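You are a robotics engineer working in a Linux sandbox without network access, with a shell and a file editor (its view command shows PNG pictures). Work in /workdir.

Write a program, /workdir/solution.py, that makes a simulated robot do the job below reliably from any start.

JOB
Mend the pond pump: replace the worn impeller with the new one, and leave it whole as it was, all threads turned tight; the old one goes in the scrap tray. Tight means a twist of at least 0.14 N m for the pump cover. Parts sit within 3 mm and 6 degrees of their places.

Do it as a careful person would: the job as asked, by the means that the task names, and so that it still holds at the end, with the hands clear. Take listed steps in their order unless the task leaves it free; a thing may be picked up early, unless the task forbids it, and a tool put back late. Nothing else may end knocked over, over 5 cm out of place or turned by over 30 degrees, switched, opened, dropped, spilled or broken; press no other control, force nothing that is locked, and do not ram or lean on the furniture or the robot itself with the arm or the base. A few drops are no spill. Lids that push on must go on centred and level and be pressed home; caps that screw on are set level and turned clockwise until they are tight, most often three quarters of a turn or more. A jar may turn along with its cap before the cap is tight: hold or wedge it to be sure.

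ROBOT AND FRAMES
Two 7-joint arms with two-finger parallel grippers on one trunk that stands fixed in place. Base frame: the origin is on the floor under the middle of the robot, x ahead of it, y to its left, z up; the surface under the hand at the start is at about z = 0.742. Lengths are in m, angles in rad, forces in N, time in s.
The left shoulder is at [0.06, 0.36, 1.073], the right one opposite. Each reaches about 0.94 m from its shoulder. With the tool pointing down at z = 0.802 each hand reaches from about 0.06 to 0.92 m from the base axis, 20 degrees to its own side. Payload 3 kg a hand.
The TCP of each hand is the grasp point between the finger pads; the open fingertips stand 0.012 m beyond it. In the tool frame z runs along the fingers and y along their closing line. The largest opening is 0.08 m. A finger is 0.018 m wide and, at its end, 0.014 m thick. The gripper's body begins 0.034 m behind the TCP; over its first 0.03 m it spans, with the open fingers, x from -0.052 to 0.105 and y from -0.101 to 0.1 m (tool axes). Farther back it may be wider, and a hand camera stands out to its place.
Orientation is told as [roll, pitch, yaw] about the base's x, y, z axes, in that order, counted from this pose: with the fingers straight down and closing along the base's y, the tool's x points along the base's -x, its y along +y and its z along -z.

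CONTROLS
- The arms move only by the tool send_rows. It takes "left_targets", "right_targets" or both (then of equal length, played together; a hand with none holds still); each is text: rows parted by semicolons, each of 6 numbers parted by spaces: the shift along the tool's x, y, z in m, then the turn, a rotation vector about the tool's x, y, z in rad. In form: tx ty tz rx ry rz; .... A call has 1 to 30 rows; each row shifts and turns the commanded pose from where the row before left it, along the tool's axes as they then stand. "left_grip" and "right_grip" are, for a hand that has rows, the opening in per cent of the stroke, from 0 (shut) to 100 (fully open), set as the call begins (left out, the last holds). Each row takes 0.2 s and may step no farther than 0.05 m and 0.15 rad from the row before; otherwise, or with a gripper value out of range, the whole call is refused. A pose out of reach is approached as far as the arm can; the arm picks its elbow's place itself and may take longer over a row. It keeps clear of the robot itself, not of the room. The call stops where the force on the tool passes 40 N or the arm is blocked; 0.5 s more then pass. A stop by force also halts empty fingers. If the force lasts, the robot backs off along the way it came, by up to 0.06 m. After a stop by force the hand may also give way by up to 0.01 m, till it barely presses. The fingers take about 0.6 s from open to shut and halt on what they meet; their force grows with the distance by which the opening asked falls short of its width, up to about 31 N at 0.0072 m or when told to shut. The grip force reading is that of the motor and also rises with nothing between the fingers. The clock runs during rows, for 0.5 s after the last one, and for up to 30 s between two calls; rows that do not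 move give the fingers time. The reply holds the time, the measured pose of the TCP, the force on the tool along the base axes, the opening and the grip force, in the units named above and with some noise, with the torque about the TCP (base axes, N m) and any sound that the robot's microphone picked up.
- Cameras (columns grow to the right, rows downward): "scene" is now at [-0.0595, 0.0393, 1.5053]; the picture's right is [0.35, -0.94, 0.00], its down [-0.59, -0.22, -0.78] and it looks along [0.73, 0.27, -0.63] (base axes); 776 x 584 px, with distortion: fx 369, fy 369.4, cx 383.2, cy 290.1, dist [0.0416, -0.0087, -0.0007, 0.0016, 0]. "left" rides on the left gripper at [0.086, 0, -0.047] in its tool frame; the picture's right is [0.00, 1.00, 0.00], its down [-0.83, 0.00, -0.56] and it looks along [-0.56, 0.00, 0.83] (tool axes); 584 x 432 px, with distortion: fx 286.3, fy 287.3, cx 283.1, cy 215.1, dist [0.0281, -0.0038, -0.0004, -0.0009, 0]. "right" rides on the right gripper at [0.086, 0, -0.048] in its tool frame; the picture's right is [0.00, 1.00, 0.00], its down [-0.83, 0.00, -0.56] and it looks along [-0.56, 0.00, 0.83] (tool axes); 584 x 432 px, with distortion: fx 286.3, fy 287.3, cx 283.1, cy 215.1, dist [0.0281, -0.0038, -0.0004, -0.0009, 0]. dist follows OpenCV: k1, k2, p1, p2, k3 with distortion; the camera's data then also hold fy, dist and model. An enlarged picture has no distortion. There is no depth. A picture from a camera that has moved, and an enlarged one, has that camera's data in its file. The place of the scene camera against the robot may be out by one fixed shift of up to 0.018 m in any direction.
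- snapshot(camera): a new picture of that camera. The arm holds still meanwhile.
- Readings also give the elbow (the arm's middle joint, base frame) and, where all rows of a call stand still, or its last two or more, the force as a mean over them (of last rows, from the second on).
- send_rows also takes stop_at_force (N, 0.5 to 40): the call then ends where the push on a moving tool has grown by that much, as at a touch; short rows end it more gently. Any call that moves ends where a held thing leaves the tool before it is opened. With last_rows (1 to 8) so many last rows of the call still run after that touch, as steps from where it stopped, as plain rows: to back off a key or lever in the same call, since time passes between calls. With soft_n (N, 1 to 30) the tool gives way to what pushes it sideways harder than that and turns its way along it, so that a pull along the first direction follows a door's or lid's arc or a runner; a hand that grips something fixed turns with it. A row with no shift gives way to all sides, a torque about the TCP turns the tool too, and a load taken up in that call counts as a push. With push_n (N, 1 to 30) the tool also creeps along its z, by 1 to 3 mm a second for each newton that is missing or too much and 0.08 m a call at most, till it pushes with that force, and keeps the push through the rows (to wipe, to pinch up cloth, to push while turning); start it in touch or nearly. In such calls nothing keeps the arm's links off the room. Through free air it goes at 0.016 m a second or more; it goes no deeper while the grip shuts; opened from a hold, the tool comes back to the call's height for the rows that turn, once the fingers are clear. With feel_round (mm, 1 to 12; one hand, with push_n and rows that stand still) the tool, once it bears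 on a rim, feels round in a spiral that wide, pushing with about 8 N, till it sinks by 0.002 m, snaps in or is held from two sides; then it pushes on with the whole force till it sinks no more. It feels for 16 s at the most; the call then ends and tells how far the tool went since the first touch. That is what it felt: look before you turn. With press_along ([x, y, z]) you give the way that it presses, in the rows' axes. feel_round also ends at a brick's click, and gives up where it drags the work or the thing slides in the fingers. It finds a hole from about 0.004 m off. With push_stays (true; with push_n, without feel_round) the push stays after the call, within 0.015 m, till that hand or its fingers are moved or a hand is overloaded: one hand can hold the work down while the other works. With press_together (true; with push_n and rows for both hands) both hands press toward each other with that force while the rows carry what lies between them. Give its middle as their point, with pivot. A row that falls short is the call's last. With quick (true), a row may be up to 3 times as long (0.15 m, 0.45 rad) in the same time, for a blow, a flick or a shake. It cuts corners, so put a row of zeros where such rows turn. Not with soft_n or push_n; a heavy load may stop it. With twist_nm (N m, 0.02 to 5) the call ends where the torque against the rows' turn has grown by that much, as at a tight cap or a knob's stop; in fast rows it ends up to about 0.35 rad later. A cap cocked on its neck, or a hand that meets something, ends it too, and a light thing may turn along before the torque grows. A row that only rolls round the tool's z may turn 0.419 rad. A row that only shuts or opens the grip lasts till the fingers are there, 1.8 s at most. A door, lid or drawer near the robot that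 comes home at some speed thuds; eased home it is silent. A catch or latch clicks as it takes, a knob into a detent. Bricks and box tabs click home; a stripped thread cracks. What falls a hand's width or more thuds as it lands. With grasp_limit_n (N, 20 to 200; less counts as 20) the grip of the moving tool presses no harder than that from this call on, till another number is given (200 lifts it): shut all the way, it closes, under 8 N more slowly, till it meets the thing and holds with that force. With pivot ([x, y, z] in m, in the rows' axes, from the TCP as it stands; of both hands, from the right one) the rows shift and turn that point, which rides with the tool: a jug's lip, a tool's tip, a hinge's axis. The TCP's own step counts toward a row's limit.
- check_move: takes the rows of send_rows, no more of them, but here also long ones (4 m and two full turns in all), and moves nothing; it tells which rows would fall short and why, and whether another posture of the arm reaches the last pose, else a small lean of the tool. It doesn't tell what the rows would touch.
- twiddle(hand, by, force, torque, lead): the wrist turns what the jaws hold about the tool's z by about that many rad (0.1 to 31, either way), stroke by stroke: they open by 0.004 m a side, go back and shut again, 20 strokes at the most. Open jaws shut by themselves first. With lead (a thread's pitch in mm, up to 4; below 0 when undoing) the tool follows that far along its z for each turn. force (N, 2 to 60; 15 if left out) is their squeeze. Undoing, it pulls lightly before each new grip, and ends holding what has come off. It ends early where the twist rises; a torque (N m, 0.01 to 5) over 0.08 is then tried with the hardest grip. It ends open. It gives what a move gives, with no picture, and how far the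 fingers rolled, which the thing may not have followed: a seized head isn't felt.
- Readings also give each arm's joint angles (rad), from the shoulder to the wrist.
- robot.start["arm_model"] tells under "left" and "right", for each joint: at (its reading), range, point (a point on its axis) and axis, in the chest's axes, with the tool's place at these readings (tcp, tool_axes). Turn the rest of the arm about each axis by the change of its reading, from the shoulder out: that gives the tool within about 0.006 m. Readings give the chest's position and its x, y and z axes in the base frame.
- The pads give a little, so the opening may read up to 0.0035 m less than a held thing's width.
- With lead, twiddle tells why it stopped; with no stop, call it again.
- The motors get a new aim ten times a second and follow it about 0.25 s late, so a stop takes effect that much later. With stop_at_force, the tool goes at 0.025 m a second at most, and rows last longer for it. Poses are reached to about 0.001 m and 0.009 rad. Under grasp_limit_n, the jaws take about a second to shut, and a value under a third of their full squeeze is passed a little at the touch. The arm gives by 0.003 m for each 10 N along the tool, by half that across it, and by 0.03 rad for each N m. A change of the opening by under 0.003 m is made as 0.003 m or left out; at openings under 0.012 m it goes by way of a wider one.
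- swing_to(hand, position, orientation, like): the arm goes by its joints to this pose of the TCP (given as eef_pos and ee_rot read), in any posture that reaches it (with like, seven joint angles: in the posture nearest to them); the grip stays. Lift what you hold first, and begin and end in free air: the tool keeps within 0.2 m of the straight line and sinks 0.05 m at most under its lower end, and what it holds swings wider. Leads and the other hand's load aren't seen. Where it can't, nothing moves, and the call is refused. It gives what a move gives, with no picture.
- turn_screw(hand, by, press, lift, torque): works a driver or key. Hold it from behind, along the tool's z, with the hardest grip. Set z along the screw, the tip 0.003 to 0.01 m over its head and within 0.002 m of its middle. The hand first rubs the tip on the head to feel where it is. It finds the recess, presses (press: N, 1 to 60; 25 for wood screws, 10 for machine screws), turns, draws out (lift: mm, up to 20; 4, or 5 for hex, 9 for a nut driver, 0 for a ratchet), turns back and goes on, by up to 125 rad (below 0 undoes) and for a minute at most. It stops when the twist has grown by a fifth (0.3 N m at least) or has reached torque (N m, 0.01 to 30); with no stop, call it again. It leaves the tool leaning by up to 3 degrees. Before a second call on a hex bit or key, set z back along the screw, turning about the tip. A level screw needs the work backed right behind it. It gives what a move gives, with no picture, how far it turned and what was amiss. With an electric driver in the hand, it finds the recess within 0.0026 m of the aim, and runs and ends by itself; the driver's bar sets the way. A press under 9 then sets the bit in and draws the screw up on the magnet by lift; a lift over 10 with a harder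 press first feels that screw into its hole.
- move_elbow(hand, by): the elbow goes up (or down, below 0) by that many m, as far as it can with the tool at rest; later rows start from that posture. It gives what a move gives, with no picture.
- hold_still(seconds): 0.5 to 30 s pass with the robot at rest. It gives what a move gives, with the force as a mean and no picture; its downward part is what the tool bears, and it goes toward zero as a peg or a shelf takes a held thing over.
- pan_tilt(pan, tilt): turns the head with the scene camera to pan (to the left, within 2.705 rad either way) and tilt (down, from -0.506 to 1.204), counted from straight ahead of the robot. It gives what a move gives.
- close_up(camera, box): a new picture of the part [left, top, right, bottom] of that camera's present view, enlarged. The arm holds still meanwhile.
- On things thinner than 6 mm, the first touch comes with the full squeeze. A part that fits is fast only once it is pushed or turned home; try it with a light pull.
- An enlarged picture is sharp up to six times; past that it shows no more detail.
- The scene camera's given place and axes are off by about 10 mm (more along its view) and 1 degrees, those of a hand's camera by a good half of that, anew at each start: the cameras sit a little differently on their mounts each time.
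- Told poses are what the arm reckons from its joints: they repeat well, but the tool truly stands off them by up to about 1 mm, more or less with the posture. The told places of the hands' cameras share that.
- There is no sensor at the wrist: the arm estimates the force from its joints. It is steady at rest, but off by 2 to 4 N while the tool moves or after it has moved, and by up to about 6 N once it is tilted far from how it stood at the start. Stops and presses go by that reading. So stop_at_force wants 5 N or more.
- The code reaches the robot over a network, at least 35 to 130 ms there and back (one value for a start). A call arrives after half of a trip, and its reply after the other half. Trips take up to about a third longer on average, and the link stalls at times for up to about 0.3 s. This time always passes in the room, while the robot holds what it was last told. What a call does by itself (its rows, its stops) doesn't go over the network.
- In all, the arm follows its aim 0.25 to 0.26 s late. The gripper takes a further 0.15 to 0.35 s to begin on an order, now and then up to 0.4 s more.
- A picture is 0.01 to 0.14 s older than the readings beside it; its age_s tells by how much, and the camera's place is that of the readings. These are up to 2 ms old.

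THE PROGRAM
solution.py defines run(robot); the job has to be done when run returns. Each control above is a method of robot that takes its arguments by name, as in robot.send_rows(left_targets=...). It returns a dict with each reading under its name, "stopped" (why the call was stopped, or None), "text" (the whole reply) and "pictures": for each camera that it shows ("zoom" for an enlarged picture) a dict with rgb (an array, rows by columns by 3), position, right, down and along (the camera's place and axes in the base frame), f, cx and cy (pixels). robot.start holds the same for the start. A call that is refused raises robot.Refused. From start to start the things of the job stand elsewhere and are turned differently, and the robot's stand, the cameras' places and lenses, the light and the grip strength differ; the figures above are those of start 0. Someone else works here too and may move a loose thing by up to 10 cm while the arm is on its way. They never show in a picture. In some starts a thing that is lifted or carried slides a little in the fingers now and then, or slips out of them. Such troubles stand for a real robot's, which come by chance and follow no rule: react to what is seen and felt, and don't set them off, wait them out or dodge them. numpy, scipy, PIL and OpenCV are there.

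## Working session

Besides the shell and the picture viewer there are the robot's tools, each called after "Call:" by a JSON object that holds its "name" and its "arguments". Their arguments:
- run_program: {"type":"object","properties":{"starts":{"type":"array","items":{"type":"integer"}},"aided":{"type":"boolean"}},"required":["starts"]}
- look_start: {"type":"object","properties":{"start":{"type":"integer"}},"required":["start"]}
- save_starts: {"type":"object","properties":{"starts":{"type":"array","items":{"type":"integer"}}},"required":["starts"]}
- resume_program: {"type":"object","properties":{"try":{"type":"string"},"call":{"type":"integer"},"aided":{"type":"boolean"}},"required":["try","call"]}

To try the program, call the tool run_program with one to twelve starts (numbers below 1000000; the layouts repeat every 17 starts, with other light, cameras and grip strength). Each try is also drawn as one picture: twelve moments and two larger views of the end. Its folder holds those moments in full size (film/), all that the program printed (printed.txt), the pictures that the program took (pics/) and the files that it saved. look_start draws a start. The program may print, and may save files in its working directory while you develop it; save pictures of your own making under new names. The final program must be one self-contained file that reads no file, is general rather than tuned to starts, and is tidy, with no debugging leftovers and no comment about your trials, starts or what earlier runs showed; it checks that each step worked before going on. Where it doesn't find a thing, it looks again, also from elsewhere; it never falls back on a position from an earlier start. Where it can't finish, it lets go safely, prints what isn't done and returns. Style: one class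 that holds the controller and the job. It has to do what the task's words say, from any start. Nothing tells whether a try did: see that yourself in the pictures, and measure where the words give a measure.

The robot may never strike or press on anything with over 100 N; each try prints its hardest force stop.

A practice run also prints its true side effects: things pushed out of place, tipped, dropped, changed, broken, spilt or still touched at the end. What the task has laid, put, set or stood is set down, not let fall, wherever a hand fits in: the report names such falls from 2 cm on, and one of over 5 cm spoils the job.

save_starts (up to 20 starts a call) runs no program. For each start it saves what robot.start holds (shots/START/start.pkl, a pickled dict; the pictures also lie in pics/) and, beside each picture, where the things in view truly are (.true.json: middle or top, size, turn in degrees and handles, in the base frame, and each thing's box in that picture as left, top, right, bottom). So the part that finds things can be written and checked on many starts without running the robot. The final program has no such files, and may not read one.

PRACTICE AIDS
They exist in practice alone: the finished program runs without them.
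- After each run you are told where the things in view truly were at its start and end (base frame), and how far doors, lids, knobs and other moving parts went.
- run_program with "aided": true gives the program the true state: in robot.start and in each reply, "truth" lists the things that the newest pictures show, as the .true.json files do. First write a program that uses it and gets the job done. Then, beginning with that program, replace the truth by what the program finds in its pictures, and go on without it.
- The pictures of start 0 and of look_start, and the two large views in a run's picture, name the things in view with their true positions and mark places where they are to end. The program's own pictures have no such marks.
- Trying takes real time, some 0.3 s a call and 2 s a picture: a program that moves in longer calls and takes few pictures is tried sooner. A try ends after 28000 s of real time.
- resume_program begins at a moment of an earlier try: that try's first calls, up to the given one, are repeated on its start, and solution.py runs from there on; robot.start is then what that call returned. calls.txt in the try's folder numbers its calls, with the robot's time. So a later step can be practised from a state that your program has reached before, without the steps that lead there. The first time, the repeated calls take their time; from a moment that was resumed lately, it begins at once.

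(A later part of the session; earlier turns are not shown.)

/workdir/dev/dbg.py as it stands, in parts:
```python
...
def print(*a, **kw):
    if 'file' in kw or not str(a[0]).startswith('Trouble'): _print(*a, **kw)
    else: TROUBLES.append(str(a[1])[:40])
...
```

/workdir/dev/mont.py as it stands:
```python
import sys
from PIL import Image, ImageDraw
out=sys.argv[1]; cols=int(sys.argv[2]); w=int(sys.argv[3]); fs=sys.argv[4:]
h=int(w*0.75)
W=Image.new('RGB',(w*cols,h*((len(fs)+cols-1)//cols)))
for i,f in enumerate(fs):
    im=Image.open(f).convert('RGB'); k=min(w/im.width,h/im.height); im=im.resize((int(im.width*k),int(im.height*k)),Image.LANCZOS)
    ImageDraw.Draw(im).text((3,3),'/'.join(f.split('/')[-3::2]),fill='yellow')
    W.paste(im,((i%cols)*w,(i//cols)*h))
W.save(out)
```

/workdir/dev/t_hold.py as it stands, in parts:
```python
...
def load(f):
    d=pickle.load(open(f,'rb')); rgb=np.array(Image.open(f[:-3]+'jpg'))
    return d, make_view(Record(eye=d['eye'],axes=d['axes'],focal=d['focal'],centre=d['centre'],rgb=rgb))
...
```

```bash
cd /workdir/dev; python - <<'EOF'
import pickle
d=pickle.load(open('../runs/029_start52/v068.pkl','rb'))
for k,t in d['truth'].items(): print(k,t['centre'],t.get('tilt'))
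EOF
python mont.py /tmp/m1.png 3 520 ../runs/029_start52/v06[789].jpg
```

```text
new impeller [0.77, -0.1, 0.818] 0
filter ring [0.629, -0.039, 0.754] 0
pump cover [0.77, -0.1, 0.847] 0
strainer cage [0.524, -0.029, 0.77] 0
scrap tray [0.674, 0.157, 0.757] 0
spares holder [0.666, -0.293, 0.76] 0
pond pump leaflet [1.062, -0.015, 0.875] 0
worn impeller [0.663, 0.141, 0.773] 0
```

View /tmp/m1.png

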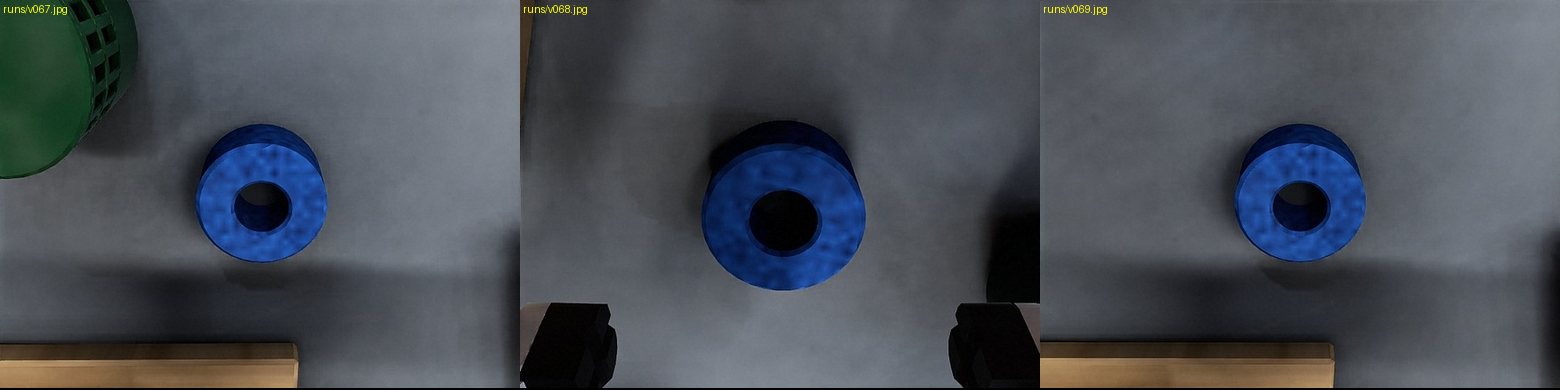

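```bash
cd /workdir; ls; ls dev; wc -l dev/part1.py dev/part2.py; cat dev/part1.py
```

```text
__pycache__
dev
pics
runs
shots
solution.py
start0
build.sh
cal.pkl
cal.py
dbg.py
ds.py
e1.py
e10.py
e11.py
e12.py
e13.py
e2.py
e3.py
e4.py
e5.py
e6.py
e7.py
e8.py
e9.py
final.py
holdset.py
lib.py
mk.sh
mont.py
opt.py
ov.py
part1.py
part1_v023.py
part2.py
part2_v023.py
prof.py
shape.py
show.sh
t_chart.py
t_grasp.py
t_hand.py
t_hold.py
t_hold2.py
t_hold3.py
t_hold4.py
t_hold5.py
t_hoop.py
t_search.py
t_seat.py
vis.py
  562 dev/part1.py
  691 dev/part2.py
 1253 total
"""Mends the pond pump: strips it, scraps the worn impeller, fits the new one and builds the pump up again.

A hand's pose is [x, y, z, yaw, pitch]; its fingers always close along a level line.
A part's pose is its middle and its axis, which points from its foot to its top.
"""
import re
from itertools import islice
from types import SimpleNamespace as Record

import cv2
import numpy as np
from scipy.optimize import least_squares
from scipy.spatial.transform import Rotation

MM = 0.001
UP = np.array([0.0, 0.0, 1.0])
RISE = np.array([0.0, 0.0, 1.0, 0.0, 0.0])
STILL = np.zeros(6)
INWARD = {'left': -1, 'right': 1}
EASY_POSTURE = [0, 0, 0, 2.1, 0, 1.0, 0]
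STROKE = 0.08
FINGERTIP = 0.012
PALM = 0.034
CELL = 0.004
GROUND = np.dstack([*np.meshgrid(np.arange(0, 1.3, CELL), np.arange(-0.9, 0.9, CELL)), np.zeros((450, 325))])


def part_model(name, tint, solids, rims, grips, rests, seat, topples, squeeze, close_rims=None, slack=2.5, soft=False):
    """A turned part, in mm and degrees.

    Solids are (radius, foot, top). Grips and rims are (radius, height); `close_rims` are those that show while it is
    held. It can rest at the tilts given, and rights itself from any tilt under `topples`. On the pump its foot is
    `seat` over the table, give or take `slack`.
    """
    solids = np.array(solids) * MM
    half = solids[:, 2].max() / 2
    rims, close_rims, grips = (np.array(circles) * MM - [0, half] for circles in (rims, close_rims or rims, grips))
    return Record(name=name, tint=tint, height=2 * half, radius=solids[:, 0].max(), solids=solids - [0, half, half],
                  rims=rims, close_rims=close_rims, grips=grips, rests=np.radians(rests), seat=seat * MM,
                  topples=np.radians(topples), squeeze=squeeze, slack=slack * MM, soft=soft)


CAGE = part_model('strainer cage', 'green', solids=[(28, 0, 56)], rims=[(28, 0.7), (28, 55.3)],
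                  close_rims=[(28, 0.7), (28, 25.3), (28, 40.2), (28, 55.3)],
                  grips=[(28, 30), (28, 22)], rests=(0, 90), seat=81, topples=25, squeeze=200)
RING = part_model('filter ring', 'blue', solids=[(23.2, 0, 24)], rims=[(23.2, 1.2), (23.2, 23.1), (9.7, 0), (9.7, 24)],
                  close_rims=[(23.2, 2.4), (23.2, 23.6), (9.7, 0), (9.7, 24)],
                  grips=[(23.2, 12)], rests=(0, 90), seat=108, topples=40, squeeze=20, soft=True)
COVER = part_model('pump cover', 'grey', solids=[(23.9, 0, 27), (9, 27, 47)],
                   rims=[(23.8, 0.7), (20, 0), (23.8, 26.7), (9, 27), (9, 46.4), (6, 47)],
                   close_rims=[(23.8, 0.9), (20, 0), (23.8, 25.4), (9, 27), (9, 46.4), (6, 47)],
                   grips=[(23.5, 14), (9, 37)], rests=(0, 90, 127, 180), seat=81, topples=32, squeeze=200, slack=1.5)
IMPELLER = dict(solids=[(9.4, 0, 39), (15.5, 39, 40.7), (12, 40.7, 51.5), (15.5, 51.5, 53)],
                rims=[(9.2, 1.2), (15.5, 39), (15.5, 53), (8.4, 53)],
                grips=[(15.5, 46), (9.4, 20)], rests=(0, 81, 180), seat=49, topples=8, squeeze=20)
WORN = part_model('worn impeller', 'warm', **IMPELLER)
SPARE = part_model('new impeller', 'grey', **IMPELLER)
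PUMP_HEIGHT = CAGE.seat + CAGE.height
PUMP_BLOCKS = np.array([(-70, 130, -80, 80, 16), (-35, 110, -80, 80, 30), (0, 75, -15, 15, 78),
                        (-32, 32, -32, 32, 81), (-18, 18, -18, 18, 94)]) * MM


# Geometry

def unit(vector):
    return vector / (np.linalg.norm(vector, axis=-1, keepdims=True) + 1e-12)


def across(axis):
    """Two unit vectors square to the axis."""
    first = unit(np.cross(axis, [1.0, 0, 0] if abs(axis[0]) < 0.8 else [0, 1.0, 0]))
    return np.array([first, np.cross(axis, first)])


def direction(heading, tilt):
    return np.array([np.cos(heading) * np.sin(tilt), np.sin(heading) * np.sin(tilt), np.cos(tilt)])


def tilt_of(axis):
    return float(np.arccos(np.clip(axis[2], -1, 1)))


def apart(first, second):
    """The level distance between two points."""
    return np.hypot(first[..., 0] - second[..., 0], first[..., 1] - second[..., 1])


def nearest_turn(angle, to):
    return to + (angle - to + np.pi) % (2 * np.pi) - np.pi


def alike(first, second):
    """Whether two poses of a hand are much the same."""
    return np.abs(first[:3] - second[:3]).max() < 0.01 and np.abs(nearest_turn(first[3:] - second[3:], 0)).max() < 0.3


def grid(half, step):
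    """Level shifts that cover a square."""
    ticks = np.arange(-np.ceil(half / step), np.ceil(half / step) + 1) * step
    return np.array([(x, y, 0.0) for x in ticks for y in ticks])


def attitude(yaw, pitch):
    """The tool's axes, as columns."""
    cy, sy, cp, sp = np.cos(yaw), np.sin(yaw), np.cos(pitch), np.sin(pitch)
    return np.array([[-cy * cp, -sy, -cy * sp], [-sy * cp, cy, -sy * sp], [sp, 0, -cp]])


def subdivided(path, step, turn):
    """The poses after the first of a path, no farther apart than these steps."""
    poses = []
    for start, end in zip(path, path[1:]):
        count = max(np.linalg.norm(end[:3] - start[:3]) / step, np.linalg.norm(end[3:] - start[3:]) / turn)
        poses.extend(np.linspace(start, end, int(count) + 2)[1:])
    return poses


def depth(part, axis):
    """How far the part reaches below its middle."""
    return float((part.solids[:, :1] * np.sin(tilt_of(axis)) - part.solids[:, 1:] * axis[2]).max())


def resting_axes(tilts):
    return [direction(heading, tilt) for tilt in tilts
            for heading in np.linspace(0, 2 * np.pi, max(1, round(20 * np.sin(tilt))), endpoint=False)]


def hand_points(opening):
    """Points on the fingers, the gripper's body, its camera and the wrist, in the tool's frame."""
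    fingers = [(x, side * (opening / 2 + y), z) for x in (-0.009, 0, 0.009) for side in (-1, 1)
               for y, z in ((0, FINGERTIP), (0.007, FINGERTIP), (0.014, FINGERTIP), (0.02, -0.01))]
    body = [(x, y) for x in (-0.035, 0, 0.035) for y in np.linspace(-0.1, 0.1, 11)]
    body += [(x, y) for x in (-0.052, 0.06, 0.085, 0.105) for y in (-0.025, 0, 0.025)]
    wrist = [(radius * np.cos(turn), radius * np.sin(turn), z) for radius, z in ((0.07, -0.14), (0.1, -0.22))
             for turn in np.arange(16) * np.pi / 8]
    return np.array(fingers + [(x, y, z) for x, y in body for z in (-PALM, -0.07)] + wrist)


def part_points(part, middle, axis):
    """Points on the rims of a part's solids."""
    turns = np.arange(12) * np.pi / 6
    circle = np.c_[np.cos(turns), np.sin(turns)] @ across(axis)
    return np.vstack([middle + z * axis + radius * circle for radius, *ends in part.solids for z in ends])


def setting_pitch(hold):
    """The pitch at which to set down what is held so, the tilt at which it then rests, and how far it tips to that.

    It ends upright if the hand can lean far enough without touching the table, and else on its side.
    """
    pitches = np.radians(np.arange(-30, 62.1, 0.5))
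    ups = np.c_[np.sin(pitches), np.zeros(len(pitches)), -np.cos(pitches)]
    feet = (ups @ part_points(hold.part, hold.middle, hold.axis).T).min(axis=1)
    clear = (ups @ hand_points(0).T).min(axis=1) > feet + 0.003
    tilts = np.arccos(np.clip(ups @ hold.axis, -1, 1))
    for rest in hold.part.rests[:2]:
        misses = np.abs(tilts - rest) + 9 * ~clear
        best = np.argmin(misses + 0.2 * np.abs(pitches))
        if misses[best] < hold.part.topples:
            break
    return Record(pitch=pitches[best], rest=rest, miss=misses[best])


def is_by_ends(hold):
    return abs(hold.axis[1]) > 0.5


def is_ready(hold):
    """Whether the part is held by its proper grip and nearly along the fingers."""
    return hold.width == 2 * hold.part.grips[0, 0] and -hold.axis[2] > np.cos(np.radians(15))


def grasp_on(part, place, yaw, pitch, width, height, backing=0.005):
    """The hand's pose for taking a part so far along its axis, and how the part then lies in the tool's frame."""
    tool = attitude(yaw, pitch)
    tcp = place.middle + height * place.axis - backing * tool[:, 2]
    opening = min(STROKE, max(width + 0.022, 2 * part.radius + 0.01))
    return Record(part=part, pose=np.r_[tcp, yaw, pitch], width=width, opening=opening,
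                  middle=(place.middle - tcp) @ tool, axis=place.axis @ tool)


def fits_the_hand(grasp):
    """Whether the part stays off the palm, and the closing fingers meet it only at the grip."""
    pads = np.array([(x, grasp.width / 2 + MM, z) for x in (-0.009, 0, 0.009) for z in np.linspace(-PALM, FINGERTIP)])
    along = (pads - grasp.middle) @ grasp.axis
    off_axis = np.linalg.norm(np.cross(pads - grasp.middle, grasp.axis), axis=1)
    return (part_points(grasp.part, grasp.middle, grasp.axis)[:, 2].min() > 0.002 - PALM
            and not any(((low < along) & (along < high) & (off_axis < radius)).any()
                        for radius, low, high in grasp.part.solids))


def grasps_on(part, place):
    """All grasps across the part, or on its ends if it lies, that keep the hand off the part and off what bears it."""
    heading, sine = np.arctan2(place.axis[1], place.axis[0]), np.hypot(*place.axis[:2])
    yaws = heading + np.array([0, np.pi]) if sine > 0.14 else np.arange(24) * np.pi / 12
    ways = [(yaw, 2 * radius, height) for yaw in yaws for radius, height in part.grips]
    if sine > 0.95:
        ways += [(heading + side * np.pi / 2, part.height, 0) for side in (-1, 1)]
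    floor = place.middle[2] - depth(part, place.axis)
    for yaw, width, height in ways:
        for pitch in np.radians([-25, -12, 0, 15, 30, 45]):
            for backing in (0.005, 0.008):
                grasp = grasp_on(part, place, yaw, pitch, width, height, backing)
                lowest = grasp.pose[2] + (hand_points(0) @ attitude(yaw, pitch)[2]).min()
                if lowest > floor + 0.003 and fits_the_hand(grasp):
                    yield grasp
                    break


# Pictures

def tint_masks(rgb):
    """Sorts the pixels by colour, with the camera's cast taken out."""
    level = np.log(cv2.GaussianBlur(rgb.astype(np.float32), (0, 0), 1.2) + 14)
    chroma = level - level[..., 1:2]
    sample, cast = chroma[::6, ::6].reshape(-1, 3), np.zeros(3, np.float32)
    for _ in range(3):
        near = np.abs(sample - cast).max(axis=1) < 0.17
        if near.sum() > 50:
            cast = np.median(sample[near], axis=0)
    red, _, blue = np.moveaxis(chroma - cast, -1, 0)
    masks = {'green': (red < -0.22) & (blue < -0.08), 'blue': (blue > 0.2) & (red < -0.12),
             'red': (red > 0.5) & (blue > -0.45 * red), 'warm': (red > 0.05) & (red - blue > 0.3)}
    masks['grey'] = ~np.any(list(masks.values()), axis=0)
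    masks['wood'] = masks['warm'] & ~masks['red']
    return masks


def lens_of(picture):
    return Record(eye=np.array(picture['position']), focal=picture['f'],
                  axes=np.array([picture['right'], picture['down'], picture['along']]).T,
                  centre=np.array([picture['cx'], picture['cy']]), rgb=picture['rgb'])


def altered(record, **changes):
    return Record(**{**vars(record), **changes})


def remounted(lens, tool, error):
    """The camera as it truly sits: shifted in the tool's frame and turned in its own."""
    return altered(lens, eye=lens.eye + tool @ error[:3], axes=lens.axes @ Rotation.from_rotvec(error[3:6]).as_matrix())


def make_view(lens):
    """Adds the colour masks, the brightness and the field of edges to a picture."""
    smooth = cv2.GaussianBlur(lens.rgb.astype(np.float32), (0, 0), 0.9)
    gx, gy = (cv2.Sobel(smooth, -1, *order) / 8 for order in ((1, 0), (0, 1)))
    power = (gx * gx + gy * gy).mean(axis=2)
    lit = smooth.max(axis=2) < 245
    grain = max(0.3, float(np.percentile(power[lit], 35))) if lit.any() else 1.0
    edges = np.dstack([(gx * gx - gy * gy).mean(axis=2), (2 * gx * gy).mean(axis=2), power]) / grain
    return altered(lens, edges=edges, flow=edges[..., :2] / (edges[..., 2:] + 6), tints=tint_masks(lens.rgb),
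                   light=np.log(smooth.mean(axis=2) + 14))


def shrunk(view, part, place, size):
    """The view, made so small that the radius of a part at this place is so many pixels."""
    scale = size * np.linalg.norm(place - view.eye) / (view.focal * part.radius)
    if scale > 0.9:
        return view
    return make_view(altered(view, rgb=cv2.resize(view.rgb, None, fx=scale, fy=scale, interpolation=cv2.INTER_AREA),
                             focal=view.focal * scale, centre=(view.centre + 0.5) * scale - 0.5))


def project(view, points):
    local = (points - view.eye) @ view.axes
    return view.centre + view.focal * local[..., :2] / np.maximum(local[..., 2:], 0.01)


def pixels(image, uv):
    """The image at these places; zero outside it."""
    u, v = np.rint(uv[..., 0]).astype(int), np.rint(uv[..., 1]).astype(int)
    rows, columns = image.shape[:2]
    inside = (u >= 0) & (u < columns) & (v >= 0) & (v < rows)
    found = image.reshape(rows * columns, -1).take(np.where(inside, v * columns + u, 0), axis=0) * inside[..., None]
    return found if image.ndim == 3 else found[..., 0]


def outline(view, part, middle, axis, spacing):
    """Points on the part's visible edges, about so many pixels apart, and their normals in the picture."""
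    eye = view.eye - middle
    step = 0.6 * spacing * np.linalg.norm(eye) / view.focal
    side = unit(eye - (eye @ axis) * axis + 1e-7 * across(axis)[0])
    frame = np.array([side, np.cross(axis, side), axis])
    eye = frame @ eye
    points, tangents = [], []
    for radius, z in part.rims:
        turn = np.linspace(0, 2 * np.pi, int(2 * np.pi * radius / step) + 4, endpoint=False)
        points.append(np.c_[radius * np.cos(turn), radius * np.sin(turn), np.full(len(turn), z)])
        tangents.append(np.c_[-np.sin(turn), np.cos(turn), np.zeros(len(turn))])
    for radius, low, high in part.solids:
        if eye[0] > 1.2 * radius and high - low > 0.015:
            cosine = radius / eye[0]
            z = np.linspace(low, high, int((high - low) * eye[0] / np.linalg.norm(eye) / step) + 3)[1:-1]
            for sine in np.array([1, -1]) * np.sqrt(1 - cosine ** 2):
                points.append(np.c_[np.tile([radius * cosine, radius * sine], (len(z), 1)), z])
                tangents.append(np.tile(UP, (len(z), 1)))
    points, tangents = np.vstack(points), np.vstack(tangents)
    seen = ~hidden(part, points, eye)
    points, tangents = middle + points[seen] @ frame, tangents[seen] @ frame
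    uv = project(view, points)
    even = np.unique(np.rint(uv / spacing) @ [1, 10000], return_index=True)[1]
    along = unit(project(view, points[even] + 1e-4 * tangents[even]) - uv[even])
    return points[even], along[:, ::-1] * [1, -1]


def hidden(part, points, eye):
    """Which points the part hides from the eye, all in its own frame."""
    ray = eye - points
    a, b = (ray[:, :2] ** 2).sum(axis=1) + 1e-12, (ray[:, :2] * points[:, :2]).sum(axis=1)
    blocked = np.zeros(len(points), bool)
    for radius, low, high in part.solids:
        chamfer = 0.05 * min(high - low, 0.025)
        root = np.sqrt(np.maximum(b * b - a * ((points[:, :2] ** 2).sum(axis=1) - (radius - 0.3 * MM) ** 2), 0))
        ends = np.sort((np.array([[low + chamfer], [high - chamfer]]) - points[:, 2]) / (ray[:, 2] + 1e-12), axis=0)
        blocked |= np.maximum(np.maximum((-b - root) / a, ends[0]), 0) < np.minimum((-b + root) / a, ends[1])
    return blocked


def doubled(normals):
    return np.c_[normals[:, 0] ** 2 - normals[:, 1] ** 2, 2 * normals[:, 0] * normals[:, 1]]


def edge_likeness(view, part, middle, axis, shifts, spacing=4):
    """How well the picture's edges agree with the part at this pose, for each shift of it (1 at best)."""
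    points, normals = outline(view, part, middle, axis, spacing)
    flow = pixels(view.flow, project(view, points + shifts[:, None]))
    in_picture = np.maximum(np.count_nonzero(flow[..., 0], axis=1), 0.6 * len(points))
    return flow.reshape(len(shifts), -1) @ doubled(normals).ravel() / in_picture


def colour_likeness(view, part, middle, axis, shifts):
    """The same for its colours. The new impeller has a white head on a black rotor."""
    spokes = np.vstack([across(axis), -across(axis)])
    inside = np.vstack([middle + (low + share * (high - low)) * axis + 0.65 * radius * spokes
                        for radius, low, high in part.solids for share in (0.2, 0.8)])
    inside = project(view, inside + shifts[:, None])
    scores = np.clip(pixels(view.tints[part.tint], inside).mean(axis=1) / 0.6, 0.2, 1)
    if part is SPARE:
        light = pixels(view.light, inside)
        rotor, head = np.sort(light[:, :8])[:, :3].mean(axis=1), np.sort(light[:, 8:])[:, -6:].mean(axis=1)
        scores *= np.clip((head - rotor) / 0.9, 0.3, 1)
    return scores


def likeness(view, part, middle, axis, shifts):
    return edge_likeness(view, part, middle, axis, shifts) * colour_likeness(view, part, middle, axis, shifts)


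def edge_matches(view, part, middle, axis, reach):
    """For points of the outline, the best edge within so many pixels across it."""
    points, normals = outline(view, part, middle, axis, 4)
    offsets = np.arange(-reach - 1, reach + 1.1, 0.5)
    uv = project(view, points)
    line = (uv[:, None] + offsets[:, None] * normals[:, None]).astype(np.float32)
    edges = cv2.remap(view.edges, line[..., 0], line[..., 1], cv2.INTER_LINEAR)
    aligned = (edges[..., :2] * doubled(normals)[:, None]).sum(axis=2)
    left, here, right = aligned[:, :-2], aligned[:, 1:-1], aligned[:, 2:]
    peak = (here > left) & (here >= right) & (here > np.maximum(0.7 * edges[:, 1:-1, 2], 4))
    merit = peak * np.abs(here) ** 0.25 * np.exp(-(offsets[1:-1] / reach) ** 2)
    index = np.flatnonzero(merit.max(axis=1) > 0)
    best = index, merit[index].argmax(axis=1)
    offset = offsets[1:-1][best[1]] + 0.25 * (left[best] - right[best]) / (left[best] - 2 * here[best] + right[best])
    return Record(points=points[index], normals=normals[index], weights=np.sqrt(here[best] / (here[best] + 20)),
                  targets=(uv[index] * normals[index]).sum(axis=1) + offset)


def misfit(view, points, matches):
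    return matches.weights * ((project(view, points) * matches.normals).sum(axis=1) - matches.targets)


def refine(views, part, middle, axis, shifts, turns, reaches=(6, 4, 2.5, 2)):
    """Fits the pose to the edges. It may shift along and turn about the given vectors, whose lengths are the leeway."""
    shifts, turns = np.reshape(shifts, (-1, 3)), np.reshape(turns, (-1, 3))

    def pose(change):
        return middle + change[:len(shifts)] @ shifts, Rotation.from_rotvec(change[len(shifts):] @ turns).as_matrix()

    def residuals(change, found):
        place, turn = pose(change)
        return np.concatenate([change] + [misfit(view, place + points @ turn.T, matches)
                                          for view, points, matches in found])

    best = np.zeros(len(shifts) + len(turns))
    for reach in reaches:
        place, turn = pose(best)
        matched = [(view, edge_matches(view, part, place, turn @ axis, reach)) for view in views]
        found = [(view, (matches.points - place) @ turn, matches) for view, matches in matched]
        best = least_squares(residuals, best, args=(found,), loss='cauchy', f_scale=reach / 3, max_nfev=8).x
    place, turn = pose(best)
    edges = np.mean([edge_likeness(view, part, place, turn @ axis, np.zeros((1, 3)), 2) for view in views])
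    colours = np.mean([colour_likeness(view, part, place, turn @ axis, np.zeros((1, 3))) for view in views])
    return Record(middle=place, axis=turn @ axis, edges=edges, score=edges * colours)


def ranked(fits):
    return sorted(fits, key=lambda fit: -fit.score)


def search(view, part, around, half, axes, keep=8):
    """Fits of the part, best first, where it might rest on the level through a point, within a square round it."""
    small = shrunk(view, part, around, 15)
    tile = min(half, 0.1 * np.linalg.norm(around - view.eye))
    busy = small.tints[part.tint] & (cv2.blur(np.float32(small.edges[..., 2] > 25), (25, 25)) > 0.12)
    shifts, hits = grid(tile, part.radius / 8), []
    for corner in around + grid(half - tile, 2 * tile):
        near = shifts[pixels(busy, project(small, corner + shifts + 0.02 * UP))] if half > tile else shifts
        for axis in axes if len(near) else []:
            middle = corner + depth(part, axis) * UP
            scores = likeness(small, part, middle, axis, near)
            hits.append(Record(middle=middle + near[scores.argmax()], axis=axis, score=scores.max()))
    starts = []
    for hit in ranked(hits):
        if len(starts) < keep and all(apart(hit.middle, s.middle) > 0.012 or hit.axis @ s.axis < 0.85 for s in starts):
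            starts.append(hit)
    rough = [refine([small], part, s.middle, s.axis, np.diag([4, 4, 2]) * MM, 0.2 * UP, (3, 2)) for s in starts]
    return ranked(refine([view], part, fit.middle, fit.axis, np.eye(3) * 4 * MM, np.diag([0.02, 0.02, 0.1]), (5, 3, 2))
                  for fit in rough)


def cage_axis(views, middle, axis):
    """The cage's axis, pointed to its closed end: the slots are in that half of its wall."""
    lead = 0.0
    for view in views:
        side = unit(np.cross(np.cross(axis, view.eye - middle), axis))
        turns = np.linspace(-0.8, 0.8, 40)
        wall = middle + CAGE.radius * np.c_[np.cos(turns), np.sin(turns)] @ [side, np.cross(axis, side)]
        for sign in (1, -1):
            band = wall + sign * np.linspace(0.007, 0.020, 12)[:, None, None] * axis
            lead += sign * np.log1p(pixels(view.edges[..., 2], project(view, band))).mean()
    return axis if lead > 0 else -axis


def fit_between_fingers(view, part, jaws, middle, axis, squash):
    """Where a part lies between jaws that close along this line, given where it should lie.

    It may well have slid down or swung, but hardly sideways.
    """
    part = altered(part, rims=part.close_rims)
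    sideways = unit(np.cross(jaws, UP))
    down = np.cross(jaws, sideways)
    stretch = np.eye(3) + (squash - 1) * np.outer(jaws, jaws)
    sharp, small = (altered(v, eye=middle + np.linalg.solve(stretch, v.eye - middle), axes=stretch @ v.axes)
                    for v in (view, shrunk(view, part, middle, 30)))

    def doubt(shift, swung):
        return 22 * np.abs(shift @ sideways) + 2 * np.abs(shift @ down) + 0.3 * np.linalg.norm(swung - axis)

    shifts = np.array([a * sideways + b * down for a in range(-10, 11) for b in range(-6, 33)]) * MM
    hits = []
    for angle in np.radians(np.arange(-30, 31, 6)):
        swung = Rotation.from_rotvec(angle * jaws).apply(axis)
        scores = likeness(small, part, middle, swung, shifts) - doubt(shifts, swung)
        hits.append(Record(middle=middle + shifts[scores.argmax()], axis=swung, score=scores.max()))
    leeway = np.array([0.2 * sideways, jaws, 2 * down]) * MM
    fits = [refine([sharp], part, start.middle, start.axis, leeway, np.eye(3) * 0.01, reaches)
            for start in [Record(middle=middle, axis=axis)] + ranked(hits)[:3] for reaches in ((3, 2), (8, 5, 3, 2))]
    return max(fits, key=lambda fit: fit.score - doubt(fit.middle - middle, fit.axis))


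def find_cage(view, middle, leeway):
    """The upright cage near this place, in a view whose camera may be out."""
    small = shrunk(view, CAGE, middle, 20)
    shifts = np.vstack([grid(0.044, 0.002) + z * UP for z in np.linspace(-leeway, leeway, 3 + int(leeway / 0.003))])
    middle = middle + shifts[likeness(small, CAGE, middle, UP, shifts).argmax()]
    middle = refine([small], CAGE, middle, UP, np.eye(3) * 0.01, [], (3, 2)).middle
    return refine([view], CAGE, middle, UP, np.eye(3) * 0.01, np.eye(3)[:2] * 0.01)


def solve_mount(views, tools, middle):
    """The error of a hand camera's mount and the cage's place, from views of the cage at several turns of the wrist."""
    fits = [find_cage(views[0], middle, 0.02)]
    fits += [find_cage(view, fits[0].middle, 0.003) for view in views[1:]]
    linear = np.linalg.lstsq(np.vstack([np.c_[tool, -np.eye(3)[:, :2]] for tool in tools]),
                             np.concatenate([middle - fit.middle for fit in fits]), rcond=None)[0]
    best = np.r_[linear[:3], np.zeros(3), linear[3:]]
    found = [(fit.middle, edge_matches(view, CAGE, fit.middle, fit.axis, 2)) for view, fit in zip(views, fits)]

    def residuals(guess):
        place = middle + np.r_[guess[6:], 0]
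        return np.concatenate([guess / np.repeat([0.002, 0.0027, 0.01], [3, 3, 2])] + [
            misfit(remounted(view, tool, guess), matches.points - start + place, matches)
            for view, tool, (start, matches) in zip(views, tools, found)])

    for _ in range(3):
        best = least_squares(residuals, best, loss='soft_l1', x_scale=0.01).x
        place = middle + np.r_[best[6:], 0]
        true_views = [remounted(view, tool, best) for view, tool in zip(views, tools)]
        found = [(place, edge_matches(view, CAGE, place, UP, 3)) for view in true_views]
    fits = [refine([view], CAGE, place, UP, np.eye(3) * 0.01, [], (3, 2)) for view in true_views]
    return Record(error=best[:6], middle=place, score=np.mean([fit.score for fit in fits]),
                  scatter=max(np.linalg.norm(fit.middle - place) for fit in fits))


def find_pump(view, table):
    """The cage that stands on the pump, told from the leaflet's drawings by the wooden board under it."""
    fits = search(view, CAGE, np.array([0.7, 0, table + CAGE.seat]), 0.45, [UP])
    for fit in fits:
        sides = np.r_[fit.middle[:2], table + 0.015] + np.array([[[0, 0.06, 0]], [[0, -0.06, 0]]]) + grid(0.03, 0.005)
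        fit.score *= min(1.0, 4 * pixels(view.tints['wood'], project(view, sides)).mean(axis=1).min())
    return [fit for fit in ranked(fits) if fit.score > 0.3]


# Charts of the table, with one value for each cell of GROUND

def on_chart(chart, points):
    return pixels(chart, (points[..., :2] - GROUND[0, 0, :2]) / CELL)


def disc(radius):
    return cv2.getStructuringElement(cv2.MORPH_ELLIPSE, (2 * round(radius / CELL) + 1,) * 2)


def morphed(mask, operation, radius):
    return cv2.morphologyEx(np.uint8(mask), operation, disc(radius)) > 0


def largest_patch(mask):
    labels = cv2.connectedComponents(np.uint8(mask), connectivity=4)[1]
    return mask & (labels == np.bincount(labels[mask], minlength=1).argmax())


def hull_of(mask):
    hull = np.zeros(mask.shape, np.uint8)
    if mask.any():
        cv2.fillConvexPoly(hull, cv2.convexHull(cv2.findNonZero(np.uint8(largest_patch(mask)))), 1)
    return hull > 0


def room_in(mask):
    """How far each cell is from the mask's border."""
    return cv2.distanceTransform(np.uint8(mask), cv2.DIST_L2, 5) * CELL


def footprint(view, mask, table, height):
    """The cells on which something this high may stand, if it shows as the mask does."""
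    return np.all([pixels(mask, project(view, GROUND + (table + z) * UP)) for z in (0, height)], axis=0)


def chart_wood(view, table):
    """The height of wooden things."""
    low, high = (morphed(footprint(view, view.tints['wood'], table, z), cv2.MORPH_CLOSE, 0.012) for z in (0.006, 0.03))
    return morphed(low, cv2.MORPH_OPEN, CELL) * np.where(high, 0.036, 0.012)


def chart_tray(view, table, pump):
    """How far inside the red tray each cell is."""
    near = (apart(GROUND, pump) < 0.55) & (GROUND[..., 0] < pump[0] + 0.3)
    return room_in(hull_of(morphed(footprint(view, view.tints['red'], table, 0.028) & near, cv2.MORPH_CLOSE, 0.012)))


def chart_table(view, table, pump):
    """Where the table is bare, and where the leaflet stands behind the pump."""
    ground = project(view, GROUND + table * UP)
    contrast = cv2.morphologyEx(pixels(view.light, ground), cv2.MORPH_GRADIENT, disc(CELL))
    plain = pixels(view.tints['grey'], ground) & (contrast < 0.2)
    bare = largest_patch(morphed(plain, cv2.MORPH_ERODE, CELL) & (GROUND[..., 0] < pump[0] + 0.2))
    low = morphed(pixels(view.tints['warm'], ground), cv2.MORPH_DILATE, 0.02)
    behind = (GROUND[..., 0] > pump[0] + 0.14) & (np.abs(GROUND[..., 1] - pump[1]) < 0.45)
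    return bare, hull_of(morphed(morphed(~plain & ~low & behind, cv2.MORPH_CLOSE, 0.04), cv2.MORPH_OPEN, 0.03))
```

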